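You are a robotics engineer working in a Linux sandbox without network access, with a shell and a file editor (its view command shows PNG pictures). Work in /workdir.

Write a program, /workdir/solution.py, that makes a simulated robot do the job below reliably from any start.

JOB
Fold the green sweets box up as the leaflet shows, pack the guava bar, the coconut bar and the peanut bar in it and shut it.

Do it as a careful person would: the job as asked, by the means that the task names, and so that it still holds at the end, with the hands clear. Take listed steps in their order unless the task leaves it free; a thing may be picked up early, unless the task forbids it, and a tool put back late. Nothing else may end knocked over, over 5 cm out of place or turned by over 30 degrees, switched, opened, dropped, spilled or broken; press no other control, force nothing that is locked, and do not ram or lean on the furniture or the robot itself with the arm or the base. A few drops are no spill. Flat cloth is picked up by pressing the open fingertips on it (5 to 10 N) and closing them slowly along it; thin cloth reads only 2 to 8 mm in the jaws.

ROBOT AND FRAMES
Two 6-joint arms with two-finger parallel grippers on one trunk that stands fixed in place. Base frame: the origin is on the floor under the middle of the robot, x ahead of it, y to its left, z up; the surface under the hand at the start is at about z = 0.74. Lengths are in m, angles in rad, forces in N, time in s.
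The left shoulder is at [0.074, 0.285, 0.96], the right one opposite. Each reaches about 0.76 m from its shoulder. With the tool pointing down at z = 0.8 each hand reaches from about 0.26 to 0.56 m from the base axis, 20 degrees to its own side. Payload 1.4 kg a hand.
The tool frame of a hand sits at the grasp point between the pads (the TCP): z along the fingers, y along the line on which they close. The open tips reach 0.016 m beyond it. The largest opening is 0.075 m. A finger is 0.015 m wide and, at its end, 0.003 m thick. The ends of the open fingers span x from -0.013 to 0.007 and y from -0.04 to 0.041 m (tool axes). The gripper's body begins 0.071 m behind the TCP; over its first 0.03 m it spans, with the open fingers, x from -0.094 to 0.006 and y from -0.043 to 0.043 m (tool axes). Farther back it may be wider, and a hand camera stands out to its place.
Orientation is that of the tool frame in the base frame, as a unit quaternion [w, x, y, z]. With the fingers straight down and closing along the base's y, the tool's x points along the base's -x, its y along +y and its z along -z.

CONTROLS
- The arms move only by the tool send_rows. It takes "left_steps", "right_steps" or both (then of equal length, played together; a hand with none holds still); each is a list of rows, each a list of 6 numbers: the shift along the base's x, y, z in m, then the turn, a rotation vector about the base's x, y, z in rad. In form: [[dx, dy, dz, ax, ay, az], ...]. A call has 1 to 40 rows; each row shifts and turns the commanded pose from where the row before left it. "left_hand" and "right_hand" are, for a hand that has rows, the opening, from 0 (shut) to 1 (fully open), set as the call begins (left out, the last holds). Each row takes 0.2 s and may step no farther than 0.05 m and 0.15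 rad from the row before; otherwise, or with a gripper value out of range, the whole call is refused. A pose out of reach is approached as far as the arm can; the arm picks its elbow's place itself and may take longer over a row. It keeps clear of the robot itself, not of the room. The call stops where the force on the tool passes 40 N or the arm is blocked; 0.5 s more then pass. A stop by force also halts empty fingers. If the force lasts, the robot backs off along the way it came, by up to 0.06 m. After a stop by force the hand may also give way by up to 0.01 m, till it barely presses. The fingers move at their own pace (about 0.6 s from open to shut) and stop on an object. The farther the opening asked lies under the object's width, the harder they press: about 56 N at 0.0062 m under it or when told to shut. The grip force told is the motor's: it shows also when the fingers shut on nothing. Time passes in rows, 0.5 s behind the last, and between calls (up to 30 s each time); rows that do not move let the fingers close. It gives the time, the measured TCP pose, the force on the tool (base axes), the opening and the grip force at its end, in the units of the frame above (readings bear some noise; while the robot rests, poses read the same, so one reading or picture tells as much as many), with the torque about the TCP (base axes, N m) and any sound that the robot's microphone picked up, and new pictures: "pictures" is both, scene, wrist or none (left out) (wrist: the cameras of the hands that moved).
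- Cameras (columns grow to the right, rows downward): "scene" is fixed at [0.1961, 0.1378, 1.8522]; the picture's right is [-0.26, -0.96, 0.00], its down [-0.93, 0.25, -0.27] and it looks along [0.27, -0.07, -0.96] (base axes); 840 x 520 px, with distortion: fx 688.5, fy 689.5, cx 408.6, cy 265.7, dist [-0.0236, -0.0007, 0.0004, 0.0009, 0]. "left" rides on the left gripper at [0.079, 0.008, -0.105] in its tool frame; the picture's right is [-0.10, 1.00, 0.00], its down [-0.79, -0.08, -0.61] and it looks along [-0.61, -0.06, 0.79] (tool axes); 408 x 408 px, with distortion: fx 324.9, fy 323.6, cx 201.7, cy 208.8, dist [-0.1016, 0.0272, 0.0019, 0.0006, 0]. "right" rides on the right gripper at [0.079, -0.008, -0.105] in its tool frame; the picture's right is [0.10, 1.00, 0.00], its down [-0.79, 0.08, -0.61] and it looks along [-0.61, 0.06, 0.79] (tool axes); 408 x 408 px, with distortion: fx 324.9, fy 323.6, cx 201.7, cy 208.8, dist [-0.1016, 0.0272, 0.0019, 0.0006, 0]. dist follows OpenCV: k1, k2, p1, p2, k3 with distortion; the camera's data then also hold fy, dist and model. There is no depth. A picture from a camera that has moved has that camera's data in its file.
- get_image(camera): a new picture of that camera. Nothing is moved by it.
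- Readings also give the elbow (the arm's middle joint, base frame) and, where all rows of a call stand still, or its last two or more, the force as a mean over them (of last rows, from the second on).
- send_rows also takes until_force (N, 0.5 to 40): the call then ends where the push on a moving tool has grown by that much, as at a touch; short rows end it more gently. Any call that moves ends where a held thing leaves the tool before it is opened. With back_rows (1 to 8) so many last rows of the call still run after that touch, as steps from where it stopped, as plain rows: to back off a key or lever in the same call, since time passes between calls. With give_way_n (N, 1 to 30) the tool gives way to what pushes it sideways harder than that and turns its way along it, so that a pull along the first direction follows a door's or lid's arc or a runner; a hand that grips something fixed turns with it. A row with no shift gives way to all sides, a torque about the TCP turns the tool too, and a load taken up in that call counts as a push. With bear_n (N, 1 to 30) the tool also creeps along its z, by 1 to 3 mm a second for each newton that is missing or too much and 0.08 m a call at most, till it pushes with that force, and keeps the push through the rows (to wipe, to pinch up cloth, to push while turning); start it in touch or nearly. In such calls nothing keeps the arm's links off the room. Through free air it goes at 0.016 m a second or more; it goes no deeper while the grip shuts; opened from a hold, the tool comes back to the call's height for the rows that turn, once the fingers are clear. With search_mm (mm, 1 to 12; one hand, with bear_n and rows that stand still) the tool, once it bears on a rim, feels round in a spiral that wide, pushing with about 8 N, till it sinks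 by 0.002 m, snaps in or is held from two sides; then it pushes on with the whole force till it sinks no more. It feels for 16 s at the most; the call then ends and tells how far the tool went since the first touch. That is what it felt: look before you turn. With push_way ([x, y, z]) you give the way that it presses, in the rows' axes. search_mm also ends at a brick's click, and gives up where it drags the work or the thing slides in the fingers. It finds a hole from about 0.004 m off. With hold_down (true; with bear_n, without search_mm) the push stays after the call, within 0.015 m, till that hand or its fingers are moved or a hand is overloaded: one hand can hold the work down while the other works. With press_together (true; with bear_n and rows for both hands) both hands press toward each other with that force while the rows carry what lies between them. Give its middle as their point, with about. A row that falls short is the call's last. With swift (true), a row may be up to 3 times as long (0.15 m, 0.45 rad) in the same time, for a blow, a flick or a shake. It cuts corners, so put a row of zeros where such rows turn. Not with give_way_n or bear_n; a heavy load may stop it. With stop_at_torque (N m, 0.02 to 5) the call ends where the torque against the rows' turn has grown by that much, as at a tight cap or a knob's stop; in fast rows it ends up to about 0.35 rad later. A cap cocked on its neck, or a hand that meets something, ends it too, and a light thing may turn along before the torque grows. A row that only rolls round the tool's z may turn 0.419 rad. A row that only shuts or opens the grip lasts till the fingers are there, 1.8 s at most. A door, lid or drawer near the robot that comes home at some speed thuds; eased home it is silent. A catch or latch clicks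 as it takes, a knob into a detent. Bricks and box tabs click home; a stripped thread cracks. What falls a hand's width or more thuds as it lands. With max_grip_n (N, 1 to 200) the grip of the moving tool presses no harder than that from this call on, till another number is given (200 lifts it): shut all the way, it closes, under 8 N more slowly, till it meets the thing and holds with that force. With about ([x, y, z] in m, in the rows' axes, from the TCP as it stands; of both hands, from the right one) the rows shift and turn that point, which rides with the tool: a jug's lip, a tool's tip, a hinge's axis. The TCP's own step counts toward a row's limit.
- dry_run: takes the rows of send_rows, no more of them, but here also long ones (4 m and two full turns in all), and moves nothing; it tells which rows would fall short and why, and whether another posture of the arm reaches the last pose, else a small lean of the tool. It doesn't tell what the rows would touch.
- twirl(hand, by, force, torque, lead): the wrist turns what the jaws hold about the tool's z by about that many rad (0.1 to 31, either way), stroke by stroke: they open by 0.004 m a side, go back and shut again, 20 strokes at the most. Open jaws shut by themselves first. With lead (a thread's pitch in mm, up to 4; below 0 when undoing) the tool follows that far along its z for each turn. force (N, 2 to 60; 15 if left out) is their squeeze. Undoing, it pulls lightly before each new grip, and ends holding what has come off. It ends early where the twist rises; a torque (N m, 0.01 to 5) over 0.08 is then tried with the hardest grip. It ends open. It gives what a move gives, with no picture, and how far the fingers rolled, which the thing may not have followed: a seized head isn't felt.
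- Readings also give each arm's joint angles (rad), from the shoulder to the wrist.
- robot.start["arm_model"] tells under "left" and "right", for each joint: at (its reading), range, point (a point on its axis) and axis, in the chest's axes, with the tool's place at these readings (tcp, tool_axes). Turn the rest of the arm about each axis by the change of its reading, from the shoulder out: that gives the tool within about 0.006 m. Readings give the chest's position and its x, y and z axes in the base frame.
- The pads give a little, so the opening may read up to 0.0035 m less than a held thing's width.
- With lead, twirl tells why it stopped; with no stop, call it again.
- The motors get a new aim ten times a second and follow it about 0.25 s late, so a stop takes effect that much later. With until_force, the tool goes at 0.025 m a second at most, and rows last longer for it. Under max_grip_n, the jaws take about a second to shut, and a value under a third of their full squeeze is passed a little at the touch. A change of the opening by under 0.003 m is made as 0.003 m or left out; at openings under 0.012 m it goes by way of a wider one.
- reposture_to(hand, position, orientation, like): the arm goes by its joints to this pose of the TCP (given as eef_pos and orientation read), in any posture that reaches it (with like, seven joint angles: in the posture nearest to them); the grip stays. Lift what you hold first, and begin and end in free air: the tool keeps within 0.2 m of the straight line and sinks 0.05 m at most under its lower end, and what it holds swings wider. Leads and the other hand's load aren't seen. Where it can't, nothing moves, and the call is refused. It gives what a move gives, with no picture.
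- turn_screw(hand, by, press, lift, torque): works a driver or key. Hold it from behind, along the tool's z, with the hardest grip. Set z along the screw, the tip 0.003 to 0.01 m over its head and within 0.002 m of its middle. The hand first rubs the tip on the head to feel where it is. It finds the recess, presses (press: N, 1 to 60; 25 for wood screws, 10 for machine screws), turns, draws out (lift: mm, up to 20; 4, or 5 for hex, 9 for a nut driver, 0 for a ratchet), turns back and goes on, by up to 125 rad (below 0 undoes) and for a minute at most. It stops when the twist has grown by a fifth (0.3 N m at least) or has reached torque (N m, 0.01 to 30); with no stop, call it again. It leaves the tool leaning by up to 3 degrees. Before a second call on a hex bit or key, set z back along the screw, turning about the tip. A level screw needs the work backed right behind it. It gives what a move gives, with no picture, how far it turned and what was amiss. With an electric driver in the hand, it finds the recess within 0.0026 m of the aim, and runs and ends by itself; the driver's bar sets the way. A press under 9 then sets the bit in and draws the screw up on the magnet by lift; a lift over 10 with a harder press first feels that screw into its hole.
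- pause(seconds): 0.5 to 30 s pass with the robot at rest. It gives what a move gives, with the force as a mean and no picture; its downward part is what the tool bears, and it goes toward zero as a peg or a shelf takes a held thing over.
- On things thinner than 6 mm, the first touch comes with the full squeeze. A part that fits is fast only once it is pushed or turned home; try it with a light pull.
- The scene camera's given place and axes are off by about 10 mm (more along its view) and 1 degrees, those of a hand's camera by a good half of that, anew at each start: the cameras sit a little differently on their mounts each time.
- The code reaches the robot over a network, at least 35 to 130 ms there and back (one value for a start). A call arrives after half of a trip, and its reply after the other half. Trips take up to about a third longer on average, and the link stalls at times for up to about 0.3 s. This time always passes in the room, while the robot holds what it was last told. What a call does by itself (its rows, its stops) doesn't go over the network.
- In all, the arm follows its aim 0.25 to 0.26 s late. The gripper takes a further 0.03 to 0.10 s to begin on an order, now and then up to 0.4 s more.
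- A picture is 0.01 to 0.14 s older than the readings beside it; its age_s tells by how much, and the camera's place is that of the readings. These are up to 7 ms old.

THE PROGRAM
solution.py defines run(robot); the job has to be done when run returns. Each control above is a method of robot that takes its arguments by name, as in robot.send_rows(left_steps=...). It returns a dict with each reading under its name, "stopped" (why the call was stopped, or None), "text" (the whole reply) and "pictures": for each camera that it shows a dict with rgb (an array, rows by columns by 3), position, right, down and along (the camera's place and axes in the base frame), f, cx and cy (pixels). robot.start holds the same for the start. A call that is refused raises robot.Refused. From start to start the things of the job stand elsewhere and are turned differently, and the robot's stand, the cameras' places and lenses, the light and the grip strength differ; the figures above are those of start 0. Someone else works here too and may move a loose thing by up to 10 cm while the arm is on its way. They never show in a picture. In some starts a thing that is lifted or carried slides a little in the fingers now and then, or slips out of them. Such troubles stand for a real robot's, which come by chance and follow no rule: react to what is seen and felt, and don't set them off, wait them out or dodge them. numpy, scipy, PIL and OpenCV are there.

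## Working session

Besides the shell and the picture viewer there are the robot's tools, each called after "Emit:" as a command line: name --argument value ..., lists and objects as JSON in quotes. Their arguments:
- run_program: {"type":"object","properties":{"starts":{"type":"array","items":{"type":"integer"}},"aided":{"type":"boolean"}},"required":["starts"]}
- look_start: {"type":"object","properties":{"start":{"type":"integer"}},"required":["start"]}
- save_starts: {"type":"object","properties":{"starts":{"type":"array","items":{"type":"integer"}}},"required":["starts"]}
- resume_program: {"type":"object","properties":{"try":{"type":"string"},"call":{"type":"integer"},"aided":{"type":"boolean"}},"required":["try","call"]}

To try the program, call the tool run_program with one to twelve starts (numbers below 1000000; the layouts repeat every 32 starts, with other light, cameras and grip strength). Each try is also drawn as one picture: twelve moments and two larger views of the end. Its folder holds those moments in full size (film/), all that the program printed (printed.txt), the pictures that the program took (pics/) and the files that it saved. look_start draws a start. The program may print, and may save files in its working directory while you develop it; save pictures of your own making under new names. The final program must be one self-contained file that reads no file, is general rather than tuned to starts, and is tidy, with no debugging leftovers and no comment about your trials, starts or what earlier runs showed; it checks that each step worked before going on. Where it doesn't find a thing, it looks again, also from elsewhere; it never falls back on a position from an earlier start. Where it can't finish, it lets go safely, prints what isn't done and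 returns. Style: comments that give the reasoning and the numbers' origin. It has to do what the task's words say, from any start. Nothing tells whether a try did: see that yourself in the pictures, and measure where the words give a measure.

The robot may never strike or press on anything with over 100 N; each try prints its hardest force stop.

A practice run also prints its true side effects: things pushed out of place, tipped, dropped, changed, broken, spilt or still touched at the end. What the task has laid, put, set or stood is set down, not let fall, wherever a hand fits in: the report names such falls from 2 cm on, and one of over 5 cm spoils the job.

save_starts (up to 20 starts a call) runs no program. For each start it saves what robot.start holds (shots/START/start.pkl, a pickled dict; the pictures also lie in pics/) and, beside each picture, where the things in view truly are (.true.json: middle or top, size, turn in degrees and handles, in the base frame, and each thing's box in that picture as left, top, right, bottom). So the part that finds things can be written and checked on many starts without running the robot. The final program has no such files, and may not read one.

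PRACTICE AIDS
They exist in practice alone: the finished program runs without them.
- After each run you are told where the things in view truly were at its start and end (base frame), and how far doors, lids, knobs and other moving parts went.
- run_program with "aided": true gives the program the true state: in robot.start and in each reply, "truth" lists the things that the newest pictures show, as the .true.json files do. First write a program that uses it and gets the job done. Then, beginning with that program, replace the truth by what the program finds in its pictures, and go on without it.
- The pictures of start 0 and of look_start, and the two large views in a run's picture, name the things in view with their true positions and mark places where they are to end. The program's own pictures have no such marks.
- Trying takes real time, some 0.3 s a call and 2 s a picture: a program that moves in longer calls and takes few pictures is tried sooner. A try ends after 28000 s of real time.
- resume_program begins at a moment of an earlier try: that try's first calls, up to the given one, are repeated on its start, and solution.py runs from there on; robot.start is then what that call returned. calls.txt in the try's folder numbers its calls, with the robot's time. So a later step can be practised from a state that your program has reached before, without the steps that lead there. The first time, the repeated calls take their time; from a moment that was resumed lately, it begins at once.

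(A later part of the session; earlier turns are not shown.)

Emit:
run_program --starts '[45,52,67,49,55,58]' --aided true

```text
start 45: the program ran to its end; ended at 1349 s after 625 calls; force stops 1, the hardest at 40 N; side effects: none; picture: runs/064_start45/film.png
truly, at the start (base frame, m): green sweets box middle [0.436, 0.035, 0.741], turned -11.0 degrees; guava bar middle [0.327, 0.295, 0.748], turned 75.0 degrees; green sweets box inside top [0.437, 0.039, 0.743], turned -11.0 degrees; coconut bar middle [0.404, -0.253, 0.748], turned -81.0 degrees; peanut bar middle [0.503, 0.389, 0.748], turned 114.0 degrees; green sweets box left lid wing middle [0.377, 0.225, 0.741], turned to 0.0 degrees (shut 90.0, open 0.0); green sweets box left back ear middle [0.35, 0.141, 0.741], turned to 0.0 degrees (shut 90.0, open 0.0); green sweets box lid middle [0.47, 0.206, 0.741], turned to -0.0 degrees (shut 90.0, open 0.0); green sweets box back wall middle [0.453, 0.122, 0.741], turned to -0.0 degrees (shut 90.0, open 0.0); green sweets box left wall top middle [0.289, 0.064, 0.741], turned to -0.0 degrees (shut 90.0, open 0.0); green sweets box left outer wall middle [0.323, 0.057, 0.741], turned to -0.0 degrees (shut 90.0, open 0.0); green sweets box left inner wall middle [0.256, 0.071, 0.741], turned to -0.0 degrees (shut 90.0, open 0.0); green sweets box left front ear middle [0.316, -0.029, 0.741], turned to -0.0 degrees (shut 90.0, open 0.0); green sweets box tuck flap middle [0.486, 0.287, 0.741], turned to -0.0 degrees (shut 90.0, open 0.0); green sweets box front wall middle [0.419, -0.051, 0.741], turned to 0.0 degrees (shut 90.0, open 0.0); green sweets box right lid wing middle [0.564, 0.188, 0.741], turned to 0.0 degrees (shut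 90.0, open 0.0)
truly, at the end (base frame, m): green sweets box middle [0.363, -0.052, 0.741], turned -87.0 degrees; guava bar middle [0.372, -0.023, 0.751], turned 3.0 degrees; green sweets box inside top [0.367, -0.052, 0.743], turned -87.0 degrees; coconut bar middle [0.377, -0.08, 0.751], turned -177.0 degrees; peanut bar middle [0.362, -0.06, 0.768], turned -170.0 degrees; green sweets box right wall top middle [0.367, -0.132, 0.805], turned to 80.9 degrees (shut 90.0, open 0.0); green sweets box right lid wing middle [0.4, -0.122, 0.86], turned to 89.2 degrees (shut 90.0, open 0.0); green sweets box right outer wall middle [0.368, -0.135, 0.773], turned to 89.6 degrees (shut 90.0, open 0.0); green sweets box right inner wall middle [0.367, -0.128, 0.775], turned to 98.4 degrees (shut 90.0, open 0.0); green sweets box right back ear middle [0.399, -0.13, 0.772], turned to 89.5 degrees (shut 90.0, open 0.0); green sweets box left lid wing middle [0.41, 0.046, 0.86], turned to 7.2 degrees (shut 90.0, open 0.0); green sweets box tuck flap middle [0.411, -0.049, 0.941], turned to 13.9 degrees (shut 90.0, open 0.0); green sweets box left wall top middle [0.358, 0.028, 0.805], turned to 81.5 degrees (shut 90.0, open 0.0); green sweets box front wall middle [0.306, -0.055, 0.773], turned to 89.3 degrees (shut 90.0, open 0.0); green sweets box lid middle [0.418, -0.049, 0.859], turned to 0.2 degrees (shut 90.0, open 0.0); green sweets box left outer wall middle [0.358, 0.031, 0.773], turned to 89.6 degrees (shut 90.0, open 0.0)
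truly, parts that move: green sweets box left lid wing turns from 90 (shut) to 0 (open) degrees: 0 at the start, 0 to 13.3 on the way, 7.2 at the end; green sweets box left back ear turns from 90 (shut) to 0 (open) degrees: 0 at the start, -12.8 to 160.3 on the way, 89.5 at the end; green sweets box lid turns from 90 (shut) to 0 (open) degrees: -0 at the start, -9.3 to 12.2 on the way, 0.2 at the end; green sweets box back wall turns from 90 (shut) to 0 (open) degrees: -0 at the start, -0.2 to 142.3 on the way, 90.2 at the end; green sweets box left wall top turns from 90 (shut) to 0 (open) degrees: -0 at the start, -0 to 99.1 on the way, 81.5 at the end; green sweets box left outer wall turns from 90 (shut) to 0 (open) degrees: -0 at the start, -0.2 to 90.4 on the way, 89.6 at the end; green sweets box left inner wall turns from 90 (shut) to 0 (open) degrees: -0 at the start, -0 to 109.9 on the way, 97.8 at the end; green sweets box left front ear turns from 90 (shut) to 0 (open) degrees: -0 at the start, -48.6 to 172 on the way, 89.5 at the end
troubles 3 | Stopped: it did not work to fold a wing in. Not done: shut the box.

start 52: the program ran to its end; ended at 1271 s after 607 calls; force stops 0; side effects: none; picture: runs/064_start52/film.png
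truly, at the start (base frame, m): green sweets box middle [0.443, -0.073, 0.741], turned -145.0 degrees; guava bar middle [0.396, 0.278, 0.748], turned 142.0 degrees; green sweets box inside top [0.445, -0.077, 0.743], turned -145.0 degrees; coconut bar middle [0.444, -0.359, 0.748], turned 152.0 degrees; peanut bar middle [0.647, 0.157, 0.748], turned -88.0 degrees; green sweets box right wall top middle [0.32, -0.159, 0.741], turned to 0.0 degrees (shut 90.0, open 0.0); green sweets box right outer wall middle [0.349, -0.139, 0.741], turned to -0.0 degrees (shut 90.0, open 0.0); green sweets box right inner wall middle [0.292, -0.179, 0.741], turned to 0.0 degrees (shut 90.0, open 0.0); green sweets box right front ear middle [0.307, -0.063, 0.741], turned to -0.0 degrees (shut 90.0, open 0.0); green sweets box right back ear middle [0.407, -0.204, 0.741], turned to 0.0 degrees (shut 90.0, open 0.0); green sweets box front wall middle [0.393, -0.002, 0.741], turned to 0.0 degrees (shut 90.0, open 0.0); green sweets box left front ear middle [0.479, 0.058, 0.741], turned to -0.0 degrees (shut 90.0, open 0.0); green sweets box back wall middle [0.494, -0.146, 0.741], turned to -0.0 degrees (shut 90.0, open 0.0); green sweets box right lid wing middle [0.465, -0.271, 0.741], turned to 0.0 degrees (shut 90.0, open 0.0); green sweets box left outer wall middle [0.537, -0.007, 0.741], turned to -0.0 degrees (shut 90.0, open 0.0); green sweets box lid middle [0.543, -0.216, 0.741], turned to -0.0 degrees (shut 90.0, open 0.0)
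truly, at the end (base frame, m): green sweets box left wall top middle [0.421, 0.061, 0.805], turned to 80.7 degrees (shut 90.0, open 0.0); green sweets box right wall top middle [0.425, -0.099, 0.805], turned to 81.0 degrees (shut 90.0, open 0.0); green sweets box left outer wall middle [0.421, 0.064, 0.773], turned to 89.6 degrees (shut 90.0, open 0.0); green sweets box left lid wing middle [0.422, 0.053, 0.779], turned to 90.4 degrees (shut 90.0, open 0.0); green sweets box left inner wall middle [0.421, 0.057, 0.775], turned to 98.5 degrees (shut 90.0, open 0.0); green sweets box right outer wall middle [0.425, -0.103, 0.773], turned to 89.6 degrees (shut 90.0, open 0.0); green sweets box right lid wing middle [0.426, -0.092, 0.779], turned to 89.1 degrees (shut 90.0, open 0.0); green sweets box right inner wall middle [0.425, -0.096, 0.775], turned to 98.2 degrees (shut 90.0, open 0.0); green sweets box lid middle [0.423, -0.019, 0.802], turned to 91.3 degrees (shut 90.0, open 0.0); green sweets box front wall middle [0.366, -0.021, 0.773], turned to 89.3 degrees (shut 90.0, open 0.0); green sweets box tuck flap middle [0.369, -0.021, 0.772], turned to 88.3 degrees (shut 90.0, open 0.0); green sweets box back wall middle [0.479, -0.018, 0.773], turned to 91.1 degrees (shut 90.0, open 0.0)
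truly, parts that move: green sweets box right wall top turns from 90 (shut) to 0 (open) degrees: 0 at the start, 0 to 99.1 on the way, 81 at the end; green sweets box right outer wall turns from 90 (shut) to 0 (open) degrees: -0 at the start, -0.1 to 90.4 on the way, 89.6 at the end; green sweets box right inner wall turns from 90 (shut) to 0 (open) degrees: 0 at the start, 0 to 110.4 on the way, 98.2 at the end; green sweets box right front ear turns from 90 (shut) to 0 (open) degrees: -0 at the start, -69.4 to 172 on the way, 89.5 at the end; green sweets box right back ear turns from 90 (shut) to 0 (open) degrees: 0 at the start, -20.7 to 160.5 on the way, 89.5 at the end; green sweets box front wall turns from 90 (shut) to 0 (open) degrees: 0 at the start, 0 to 160 on the way, 89.3 at the end; green sweets box left front ear turns from 90 (shut) to 0 (open) degrees: -0 at the start, -69.4 to 172 on the way, 89.5 at the end; green sweets box back wall turns from 90 (shut) to 0 (open) degrees: -0 at the start, -0.1 to 145.5 on the way, 91.1 at the end
troubles 2 | The box is folded, packed and shut.

start 67: the program ran to its end; ended at 1176 s after 546 calls; force stops 0; side effects: none; picture: runs/064_start67/film.png
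truly, at the start (base frame, m): green sweets box middle [0.322, -0.055, 0.741], turned -79.0 degrees; guava bar middle [0.497, 0.176, 0.748], turned -38.0 degrees; green sweets box inside top [0.325, -0.055, 0.743], turned -79.0 degrees; coconut bar middle [0.351, -0.364, 0.748], turned -8.0 degrees; peanut bar middle [0.4, 0.282, 0.748], turned -146.0 degrees; green sweets box right outer wall middle [0.344, -0.168, 0.741], turned to -0.0 degrees (shut 90.0, open 0.0); green sweets box right front ear middle [0.257, -0.175, 0.741], turned to -0.0 degrees (shut 90.0, open 0.0); green sweets box right wall top middle [0.351, -0.202, 0.741], turned to 0.0 degrees (shut 90.0, open 0.0); green sweets box front wall middle [0.236, -0.072, 0.741], turned to 0.0 degrees (shut 90.0, open 0.0); green sweets box right back ear middle [0.427, -0.141, 0.741], turned to 0.0 degrees (shut 90.0, open 0.0); green sweets box left wall top middle [0.292, 0.092, 0.741], turned to 0.0 degrees (shut 90.0, open 0.0); green sweets box left inner wall middle [0.286, 0.125, 0.741], turned to 0.0 degrees (shut 90.0, open 0.0); green sweets box right inner wall middle [0.358, -0.236, 0.741], turned to 0.0 degrees (shut 90.0, open 0.0); green sweets box left outer wall middle [0.299, 0.057, 0.741], turned to -0.0 degrees (shut 90.0, open 0.0); green sweets box back wall middle [0.408, -0.038, 0.741], turned to -0.0 degrees (shut 90.0, open 0.0); green sweets box left back ear middle [0.386, 0.065, 0.741], turned to 0.0 degrees (shut 90.0, open 0.0)
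truly, at the end (base frame, m): green sweets box middle [0.4, -0.028, 0.741], turned -92.0 degrees; green sweets box right wall top middle [0.397, -0.108, 0.805], turned to 80.6 degrees (shut 90.0, open 0.0); green sweets box left wall top middle [0.403, 0.052, 0.805], turned to 81.2 degrees (shut 90.0, open 0.0); green sweets box right outer wall middle [0.397, -0.111, 0.773], turned to 89.6 degrees (shut 90.0, open 0.0); green sweets box right lid wing middle [0.399, -0.1, 0.779], turned to 89.1 degrees (shut 90.0, open 0.0); green sweets box right inner wall middle [0.398, -0.104, 0.775], turned to 98.7 degrees (shut 90.0, open 0.0); green sweets box left outer wall middle [0.403, 0.056, 0.773], turned to 89.6 degrees (shut 90.0, open 0.0); green sweets box left lid wing middle [0.404, 0.045, 0.779], turned to 89.1 degrees (shut 90.0, open 0.0); green sweets box left inner wall middle [0.403, 0.049, 0.775], turned to 98.1 degrees (shut 90.0, open 0.0); green sweets box lid middle [0.401, -0.028, 0.802], turned to 91.4 degrees (shut 90.0, open 0.0); green sweets box front wall middle [0.343, -0.026, 0.773], turned to 89.3 degrees (shut 90.0, open 0.0); green sweets box tuck flap middle [0.346, -0.026, 0.772], turned to 88.2 degrees (shut 90.0, open 0.0); green sweets box back wall middle [0.456, -0.03, 0.773], turned to 91.0 degrees (shut 90.0, open 0.0); leaflet middle [0.728, 0.274, 0.873], turned -100.0 degrees
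truly, parts that move: green sweets box right outer wall turns from 90 (shut) to 0 (open) degrees: -0 at the start, -0.1 to 90.4 on the way, 89.6 at the end; green sweets box right front ear turns from 90 (shut) to 0 (open) degrees: -0 at the start, -62.7 to 172 on the way, 89.5 at the end; green sweets box right wall top turns from 90 (shut) to 0 (open) degrees: 0 at the start, 0 to 99.2 on the way, 80.6 at the end; green sweets box front wall turns from 90 (shut) to 0 (open) degrees: 0 at the start, 0 to 158 on the way, 89.3 at the end; green sweets box right back ear turns from 90 (shut) to 0 (open) degrees: 0 at the start, -20.3 to 161.1 on the way, 89.5 at the end; green sweets box left wall top turns from 90 (shut) to 0 (open) degrees: 0 at the start, 0 to 99.2 on the way, 81.2 at the end; green sweets box left inner wall turns from 90 (shut) to 0 (open) degrees: 0 at the start, 0 to 109.3 on the way, 98.1 at the end; green sweets box right inner wall turns from 90 (shut) to 0 (open) degrees: 0 at the start, 0 to 111.3 on the way, 98.7 at the end
troubles 1 | The box is folded, packed and shut.

start 49: the program ran to its end; ended at 1200 s after 532 calls; force stops 0; side effects: none; picture: runs/064_start49/film.png
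truly, at the start (base frame, m): green sweets box middle [0.395, -0.019, 0.741], turned -77.0 degrees; guava bar middle [0.415, 0.344, 0.748], turned -132.0 degrees; green sweets box inside top [0.399, -0.018, 0.743], turned -77.0 degrees; coconut bar middle [0.385, -0.31, 0.748], turned 76.0 degrees; peanut bar middle [0.527, 0.275, 0.748], turned -89.0 degrees; green sweets box right front ear middle [0.335, -0.141, 0.741], turned to -0.0 degrees (shut 90.0, open 0.0); green sweets box front wall middle [0.31, -0.039, 0.741], turned to 0.0 degrees (shut 90.0, open 0.0); green sweets box right outer wall middle [0.421, -0.131, 0.741], turned to -0.0 degrees (shut 90.0, open 0.0); green sweets box right wall top middle [0.429, -0.165, 0.741], turned to 0.0 degrees (shut 90.0, open 0.0); green sweets box right inner wall middle [0.437, -0.199, 0.741], turned to 0.0 degrees (shut 90.0, open 0.0); green sweets box left front ear middle [0.287, 0.063, 0.741], turned to -0.0 degrees (shut 90.0, open 0.0); green sweets box right back ear middle [0.503, -0.102, 0.741], turned to 0.0 degrees (shut 90.0, open 0.0); green sweets box back wall middle [0.481, 0.001, 0.741], turned to -0.0 degrees (shut 90.0, open 0.0); green sweets box left outer wall middle [0.369, 0.093, 0.741], turned to -0.0 degrees (shut 90.0, open 0.0); green sweets box left wall top middle [0.361, 0.127, 0.741], turned to 0.0 degrees (shut 90.0, open 0.0); green sweets box left back ear middle [0.456, 0.103, 0.741], turned to 0.0 degrees (shut 90.0, open 0.0)
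truly, at the end (base frame, m): green sweets box middle [0.398, -0.016, 0.741], turned -90.0 degrees; green sweets box right wall top middle [0.398, -0.097, 0.805], turned to 81.2 degrees (shut 90.0, open 0.0); green sweets box left wall top middle [0.398, 0.064, 0.805], turned to 80.8 degrees (shut 90.0, open 0.0); green sweets box right outer wall middle [0.398, -0.1, 0.773], turned to 89.6 degrees (shut 90.0, open 0.0); green sweets box right lid wing middle [0.399, -0.088, 0.779], turned to 90.3 degrees (shut 90.0, open 0.0); green sweets box left outer wall middle [0.398, 0.067, 0.773], turned to 89.6 degrees (shut 90.0, open 0.0); green sweets box right inner wall middle [0.398, -0.093, 0.775], turned to 98.1 degrees (shut 90.0, open 0.0); green sweets box left lid wing middle [0.399, 0.056, 0.779], turned to 89.6 degrees (shut 90.0, open 0.0); green sweets box left inner wall middle [0.398, 0.06, 0.775], turned to 98.5 degrees (shut 90.0, open 0.0); green sweets box lid middle [0.398, -0.016, 0.802], turned to 91.4 degrees (shut 90.0, open 0.0); green sweets box front wall middle [0.341, -0.016, 0.773], turned to 89.3 degrees (shut 90.0, open 0.0); green sweets box tuck flap middle [0.344, -0.016, 0.772], turned to 88.2 degrees (shut 90.0, open 0.0); green sweets box back wall middle [0.454, -0.016, 0.773], turned to 91.0 degrees (shut 90.0, open 0.0)
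truly, parts that move: green sweets box right front ear turns from 90 (shut) to 0 (open) degrees: -0 at the start, -53.2 to 172 on the way, 89.5 at the end; green sweets box front wall turns from 90 (shut) to 0 (open) degrees: 0 at the start, 0 to 155.1 on the way, 89.3 at the end; green sweets box right outer wall turns from 90 (shut) to 0 (open) degrees: -0 at the start, -0.1 to 90.4 on the way, 89.6 at the end; green sweets box right wall top turns from 90 (shut) to 0 (open) degrees: 0 at the start, -0.1 to 99 on the way, 81.2 at the end; green sweets box right inner wall turns from 90 (shut) to 0 (open) degrees: 0 at the start, -0.1 to 111.1 on the way, 98.1 at the end; green sweets box left front ear turns from 90 (shut) to 0 (open) degrees: -0 at the start, -53.2 to 172 on the way, 89.5 at the end; green sweets box right back ear turns from 90 (shut) to 0 (open) degrees: 0 at the start, -21.7 to 158 on the way, 89.5 at the end; green sweets box back wall turns from 90 (shut) to 0 (open) degrees: -0 at the start, -0.1 to 146 on the way, 91 at the end
troubles 1 | The box is folded, packed and shut.

start 55: the program ran to its end; ended at 1099 s after 503 calls; force stops 0; side effects: none; picture: runs/064_start55/film.png
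truly, at the start (base frame, m): green sweets box middle [0.42, 0.0, 0.741], turned -149.0 degrees; guava bar middle [0.359, 0.366, 0.748], turned 167.0 degrees; green sweets box inside top [0.422, -0.003, 0.743], turned -149.0 degrees; coconut bar middle [0.366, -0.32, 0.748], turned 66.0 degrees; peanut bar middle [0.359, 0.221, 0.748], turned 78.0 degrees; green sweets box right inner wall middle [0.262, -0.095, 0.741], turned to 0.0 degrees (shut 90.0, open 0.0); green sweets box right wall top middle [0.291, -0.077, 0.741], turned to 0.0 degrees (shut 90.0, open 0.0); green sweets box right outer wall middle [0.321, -0.059, 0.741], turned to -0.0 degrees (shut 90.0, open 0.0); green sweets box right front ear middle [0.285, 0.02, 0.741], turned to -0.0 degrees (shut 90.0, open 0.0); green sweets box front wall middle [0.375, 0.075, 0.741], turned to 0.0 degrees (shut 90.0, open 0.0); green sweets box right back ear middle [0.374, -0.128, 0.741], turned to 0.0 degrees (shut 90.0, open 0.0); green sweets box left front ear middle [0.465, 0.128, 0.741], turned to -0.0 degrees (shut 90.0, open 0.0); green sweets box back wall middle [0.465, -0.076, 0.741], turned to -0.0 degrees (shut 90.0, open 0.0); green sweets box right lid wing middle [0.428, -0.199, 0.741], turned to 0.0 degrees (shut 90.0, open 0.0); green sweets box left outer wall middle [0.518, 0.059, 0.741], turned to -0.0 degrees (shut 90.0, open 0.0); green sweets box left wall top middle [0.548, 0.077, 0.741], turned to 0.0 degrees (shut 90.0, open 0.0)
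truly, at the end (base frame, m): green sweets box right wall top middle [0.402, -0.106, 0.805], turned to 80.9 degrees (shut 90.0, open 0.0); green sweets box left wall top middle [0.414, 0.054, 0.805], turned to 80.8 degrees (shut 90.0, open 0.0); green sweets box right outer wall middle [0.401, -0.11, 0.773], turned to 89.6 degrees (shut 90.0, open 0.0); green sweets box right lid wing middle [0.403, -0.099, 0.779], turned to 89.1 degrees (shut 90.0, open 0.0); green sweets box right inner wall middle [0.402, -0.102, 0.775], turned to 98.3 degrees (shut 90.0, open 0.0); green sweets box left outer wall middle [0.415, 0.057, 0.773], turned to 89.6 degrees (shut 90.0, open 0.0); green sweets box left lid wing middle [0.415, 0.046, 0.779], turned to 89.1 degrees (shut 90.0, open 0.0); green sweets box left inner wall middle [0.414, 0.05, 0.775], turned to 98.5 degrees (shut 90.0, open 0.0); green sweets box lid middle [0.409, -0.026, 0.802], turned to 91.4 degrees (shut 90.0, open 0.0); green sweets box front wall middle [0.351, -0.022, 0.773], turned to 89.3 degrees (shut 90.0, open 0.0); green sweets box tuck flap middle [0.354, -0.022, 0.772], turned to 88.2 degrees (shut 90.0, open 0.0); green sweets box back wall middle [0.464, -0.031, 0.773], turned to 91.0 degrees (shut 90.0, open 0.0)
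truly, parts that move: green sweets box right inner wall turns from 90 (shut) to 0 (open) degrees: 0 at the start, -0.1 to 109.8 on the way, 98.3 at the end; green sweets box right wall top turns from 90 (shut) to 0 (open) degrees: 0 at the start, -0.1 to 99.1 on the way, 80.9 at the end; green sweets box right outer wall turns from 90 (shut) to 0 (open) degrees: -0 at the start, -0.1 to 90.4 on the way, 89.6 at the end; green sweets box right front ear turns from 90 (shut) to 0 (open) degrees: -0 at the start, -50.9 to 172 on the way, 89.6 at the end; green sweets box front wall turns from 90 (shut) to 0 (open) degrees: 0 at the start, 0 to 154.4 on the way, 89.3 at the end; green sweets box right back ear turns from 90 (shut) to 0 (open) degrees: 0 at the start, -19.6 to 158.2 on the way, 89.5 at the end; green sweets box left front ear turns from 90 (shut) to 0 (open) degrees: -0 at the start, -50.9 to 172 on the way, 89.6 at the end; green sweets box back wall turns from 90 (shut) to 0 (open) degrees: -0 at the start, -0.1 to 145.1 on the way, 91 at the end
troubles 1 | The box is folded, packed and shut.

start 58: the program ran to its end; ended at 1150 s after 509 calls; force stops 0; side effects: none; picture: runs/064_start58/film.png
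truly, at the start (base frame, m): green sweets box middle [0.419, -0.05, 0.741], turned -79.0 degrees; guava bar middle [0.477, 0.248, 0.748], turned 17.0 degrees; green sweets box inside top [0.423, -0.05, 0.743], turned -79.0 degrees; coconut bar middle [0.468, -0.431, 0.748], turned -12.0 degrees; peanut bar middle [0.613, 0.249, 0.748], turned -141.0 degrees; green sweets box left inner wall middle [0.385, 0.131, 0.741], turned to 0.0 degrees (shut 90.0, open 0.0); green sweets box front wall middle [0.333, -0.067, 0.741], turned to 0.0 degrees (shut 90.0, open 0.0); green sweets box right front ear middle [0.353, -0.17, 0.741], turned to -0.0 degrees (shut 90.0, open 0.0); green sweets box left wall top middle [0.391, 0.097, 0.741], turned to 0.0 degrees (shut 90.0, open 0.0); green sweets box left outer wall middle [0.398, 0.063, 0.741], turned to -0.0 degrees (shut 90.0, open 0.0); green sweets box right outer wall middle [0.44, -0.163, 0.741], turned to -0.0 degrees (shut 90.0, open 0.0); green sweets box left front ear middle [0.314, 0.037, 0.741], turned to -0.0 degrees (shut 90.0, open 0.0); green sweets box left back ear middle [0.485, 0.069, 0.741], turned to 0.0 degrees (shut 90.0, open 0.0); green sweets box right wall top middle [0.447, -0.198, 0.741], turned to 0.0 degrees (shut 90.0, open 0.0); green sweets box right inner wall middle [0.453, -0.231, 0.741], turned to 0.0 degrees (shut 90.0, open 0.0); green sweets box back wall middle [0.506, -0.034, 0.741], turned to -0.0 degrees (shut 90.0, open 0.0)
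truly, at the end (base frame, m): green sweets box middle [0.364, -0.057, 0.741], turned -91.0 degrees; guava bar middle [0.377, -0.028, 0.751], turned -1.0 degrees; green sweets box inside top [0.368, -0.057, 0.743], turned -91.0 degrees; coconut bar middle [0.376, -0.085, 0.751], turned -1.0 degrees; peanut bar middle [0.339, -0.053, 0.783], turned 179.0 degrees; green sweets box right wall top middle [0.362, -0.137, 0.805], turned to 83.3 degrees (shut 90.0, open 0.0); green sweets box right lid wing middle [0.396, -0.13, 0.86], turned to 88.7 degrees (shut 90.0, open 0.0); green sweets box right outer wall middle [0.362, -0.14, 0.773], turned to 89.6 degrees (shut 90.0, open 0.0); green sweets box right inner wall middle [0.362, -0.133, 0.774], turned to 96.0 degrees (shut 90.0, open 0.0); green sweets box left lid wing middle [0.422, 0.037, 0.86], turned to 0.3 degrees (shut 90.0, open 0.0); green sweets box left wall top middle [0.365, 0.023, 0.805], turned to 80.4 degrees (shut 90.0, open 0.0); green sweets box tuck flap middle [0.413, -0.058, 0.941], turned to 15.0 degrees (shut 90.0, open 0.0); green sweets box front wall middle [0.307, -0.056, 0.773], turned to 89.1 degrees (shut 90.0, open 0.0)
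truly, parts that move: green sweets box left inner wall turns from 90 (shut) to 0 (open) degrees: 0 at the start, 0 to 111.4 on the way, 98.8 at the end; green sweets box front wall turns from 90 (shut) to 0 (open) degrees: 0 at the start, 0 to 153.6 on the way, 89.1 at the end; green sweets box right front ear turns from 90 (shut) to 0 (open) degrees: -0 at the start, -47.9 to 172 on the way, 89.5 at the end; green sweets box left wall top turns from 90 (shut) to 0 (open) degrees: 0 at the start, 0 to 99.2 on the way, 80.4 at the end; green sweets box left outer wall turns from 90 (shut) to 0 (open) degrees: -0 at the start, -0.1 to 90.4 on the way, 89.6 at the end; green sweets box right outer wall turns from 90 (shut) to 0 (open) degrees: -0 at the start, -0.1 to 90.4 on the way, 89.6 at the end; green sweets box left front ear turns from 90 (shut) to 0 (open) degrees: -0 at the start, -47.9 to 172 on the way, 89.5 at the end; green sweets box left back ear turns from 90 (shut) to 0 (open) degrees: 0 at the start, -19.2 to 163.1 on the way, 89.5 at the end
troubles 7 | Stopped: it did not work to set the box straight. Not done: shut the box.
```

```bash
cd /workdir; ls runs | tail -20; wc -l src/*; cat runs/064_start45*/full.txt | cut -c1-220 | tail -80
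```

```text
058_start0
059_start0
060_start0
061_start1
061_start11
061_start14
061_start15
062_start14
063_start1
063_start35
063_start45
063_start51
063_start52
063_start53
064_start45
064_start49
064_start52
064_start55
064_start58
064_start67
   80 src/10_math.py
  142 src/20_arm.py
  177 src/25_box.py
  189 src/30_see.py
   78 src/32_calibrate.py
   71 src/34_bars.py
  102 src/40_move.py
   83 src/45_table.py
  314 src/50_job.py
  137 src/60_handle.py
  107 src/62_arrange.py
  314 src/70_fold.py
   35 src/75_pack.py
   69 src/90_run.py
 1898 total
cal 14 t42 431,36,-11 d-5,1,0 12
14 bars g(316,296,72) c(396,-256,-84) p(492,392,-66)
28 parked g 363,472,-0
42 parked c 358,-426,-0
lay blank cros 46 t127 381,31,-61 d-6,0,1
lay blank cros 50 t143 358,30,-111 d-5,1,-0
lay blank cros 54 t158 382,38,-162 d-5,1,0
lay blank cros 58 t170 387,17,-180 d-5,1,0
cal 88 t289 387,16,-180 d-5,0,0 28
lift front's e 99 t324 384,14,-180 d-6,0,0 F13
lift tuck's ed 109 t351 384,15,-180 d-5,-0,0 T17
raise walls 137 t414 383,-5,-179 d-5,-1,0 F92 B80 RFE-24 LFE-24
set box straig 157 t468 411,-23,-90 d-4,-1,-0 F86
fold ears in 177 t522 412,-22,-90 d-3,0,-0 F80 B63 RFE98 RBE90
fold ears in 196 t580 412,-22,-90 d-4,-1,-0 LFE98 LBE91
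raise side 219 t627 409,-16,-90 d-3,2,0 F90 RO35
246 STOP fold_side:17 stopped in row 5 (left hand):  40 N 
Trouble on the way to fold a side wall: a hand was stopped on its way.
fold side wall 257 t694 406,-15,-91 d-4,1,-0 B88 RFE90 RBE81!90 RO90 RT60!75 RI65!104 LBE75
281 heard click, click
fold side wall 291 t754 405,-14,-92 d-3,0,0 RT80 RI99
raise side 316 t797 400,-19,-93 d-3,-1,0 LBE85!74 LO36
345 heard click, click
fold side wall 353 t858 398,-18,-93 d-3,-1,-0 LFE90 LBE90 LO90 LT81 LI98
(431/60) pack guava bar 373 t898 398,-16,-93 d-3,1,-0
(427/58) pack coconut b 404 t961 395,-22,-91 d-3,-1,-0
pack peanut ba 431 t1018 395,-20,-91 d-3,1,-0
465 STOP let_go:3 left hand : row 1 (row 1: the arm can't take that pose from this posture; short by 0.0 m and 0.052 rad)
Trouble on the way to fold a wing in: a hand was stopped on its way.
fold wing in 478 t1097 397,-21,-92 d-3,-0,-1 RW90
fold wing in 514 t1155 400,-21,-92 d-2,-0,0 LW7
fold wing in 548 t1211 402,-22,-92 d-2,0,-0
fold wing in 582 t1269 403,-22,-93 d-3,0,-0
610 STOP fold_wing:24 left hand : row 4 (row 4: joint 4 at its end (1 is at the shoulder); short by 0.009 m and 0.035 rad)
Trouble on the way to fold a wing in: a hand was stopped on its way.
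(423/62) fold wing in 620 t1336 359,-50,-86 d-4,2,1
Stopped: it did not work to fold a wing in. Not done: shut the box.
calls 625 t 1348.5
```

```bash
cd /workdir; cat runs/064_start58*/full.txt | cut -c1-220 | tail -120
```

```text
cal 14 t41 415,-41,-78 d-4,9,1 11
14 bars g(460,260,18)d(-17,12) c(472,-424,-12) p(596,264,42)d(-17,15)
Trouble on the way to move the guava bar aside: the guava bar is not where it was.
34 bars g(480,324,24)d(-20,16) c(476,-424,-12) p(592,264,42)d(-21,15)
lay blank cros 38 t102 396,-11,-125 d-5,9,2
lay blank cros 42 t118 385,19,-173 d-5,8,1
lay blank cros 46 t130 387,21,-177 d-6,10,1
51 bars g(480,324,24)d(-20,16) c(472,-424,-12) p(592,268,42)d(-21,19)
cal 74 t235 386,22,-176 d-7,11,2 26
lift front's e 85 t266 386,22,-176 d-6,11,2 F13
lift tuck's ed 100 t298 385,22,-176 d-7,11,2 T17
raise walls 126 t359 386,6,-174 d-5,10,2 F91 B82 RFE-24 RBE-6 LFE-24 LBE-6
131 bars g(480,324,24)d(-20,16) c(476,-420,-12) p(592,268,42)d(-21,19)
set box straig 145 t410 410,-20,-90 d-4,11,2 F87
fold ears in 168 t465 411,-19,-90 d-3,13,2 F80 B66 RFE98 RBE91
fold ears in 193 t527 410,-21,-90 d-4,10,2 LFE98 LBE92
raise side 216 t574 411,-14,-89 d-3,13,2 F90 RO35
244 heard click, click
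fold side wall 252 t630 408,-9,-92 d-3,13,1 B89 RFE90 RO90 RT81 RI98 LBE75
raise side 276 t672 406,-15,-93 d-3,11,2 LBE88 LO33 LT6
303 heard click, click
fold side wall 311 t730 408,-15,-94 d-2,11,1 LFE90 LO90 LT80 LI99
319 STOP carry:12 stopped in row 11 (left hand): the held thing left the tool; the commanded pose is now the measured one
Trouble on the way to pack the guava bar: a hand was stopped on its way.
(439/67) pack guava bar 325 t764 406,-14,-94 d-4,12,1
330 bars g(440,236,12)d(-16,16) c(476,-420,-12) p(592,268,42)d(-21,19)
(434/77) pack guava bar 354 t823 406,-11,-95 d-3,13,1
359 bars c(476,-420,-12) p(592,272,42)d(-21,23)
(428/80) pack coconut b 377 t880 405,-15,-94 d-3,10,2
382 bars p(592,268,48)d(-21,19)
(442/73) pack peanut ba 402 t933 405,-13,-94 d-3,12,2
(452/60) fold wing in 438 t996 407,-12,-94 d-3,13,2 RW89
456 STOP settle:10 left hand : row 1 (row 1: joint 4 at its end (1 is at the shoulder); short by 0.01 m and 0.017 rad)
Trouble on the way to fold a wing in: a hand was stopped on its way.
458 STOP draw_back:3 left hand : row 1 (row 1: joint 4 at its end (1 is at the shoulder); short by 0.006 m and 0.0 rad)
459 STOP draw_back:3 left hand : row 1 (row 1: joint 4 at its end (1 is at the shoulder); short by 0.006 m and 0.0 rad)
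460 STOP rest:4 left hand : row 1 (row 1: joint 4 at its end (1 is at the shoulder); short by 0.01 m and 0.0 rad)
(365/79) fold wing in 465 t1043 361,-44,-89 d-3,13,2
Trouble on the way to set the box straight: something is in the right hand's way.
(370/46) set box straig 475 t1070 363,-45,-89 d-1,12,2
Trouble on the way to set the box straight: something is in the right hand's way.
(371/45) set box straig 485 t1094 363,-45,-89 d-1,12,2
Trouble on the way to set the box straight: something is in the right hand's way.
set box straig 495 t1117 363,-44,-89 d-1,13,2
Trouble on the way to set the box straight: something is in the right hand's way.
set box straig 505 t1140 363,-45,-89 d-1,12,2
Stopped: it did not work to set the box straight. Not done: shut the box.
calls 509 t 1149.5
```

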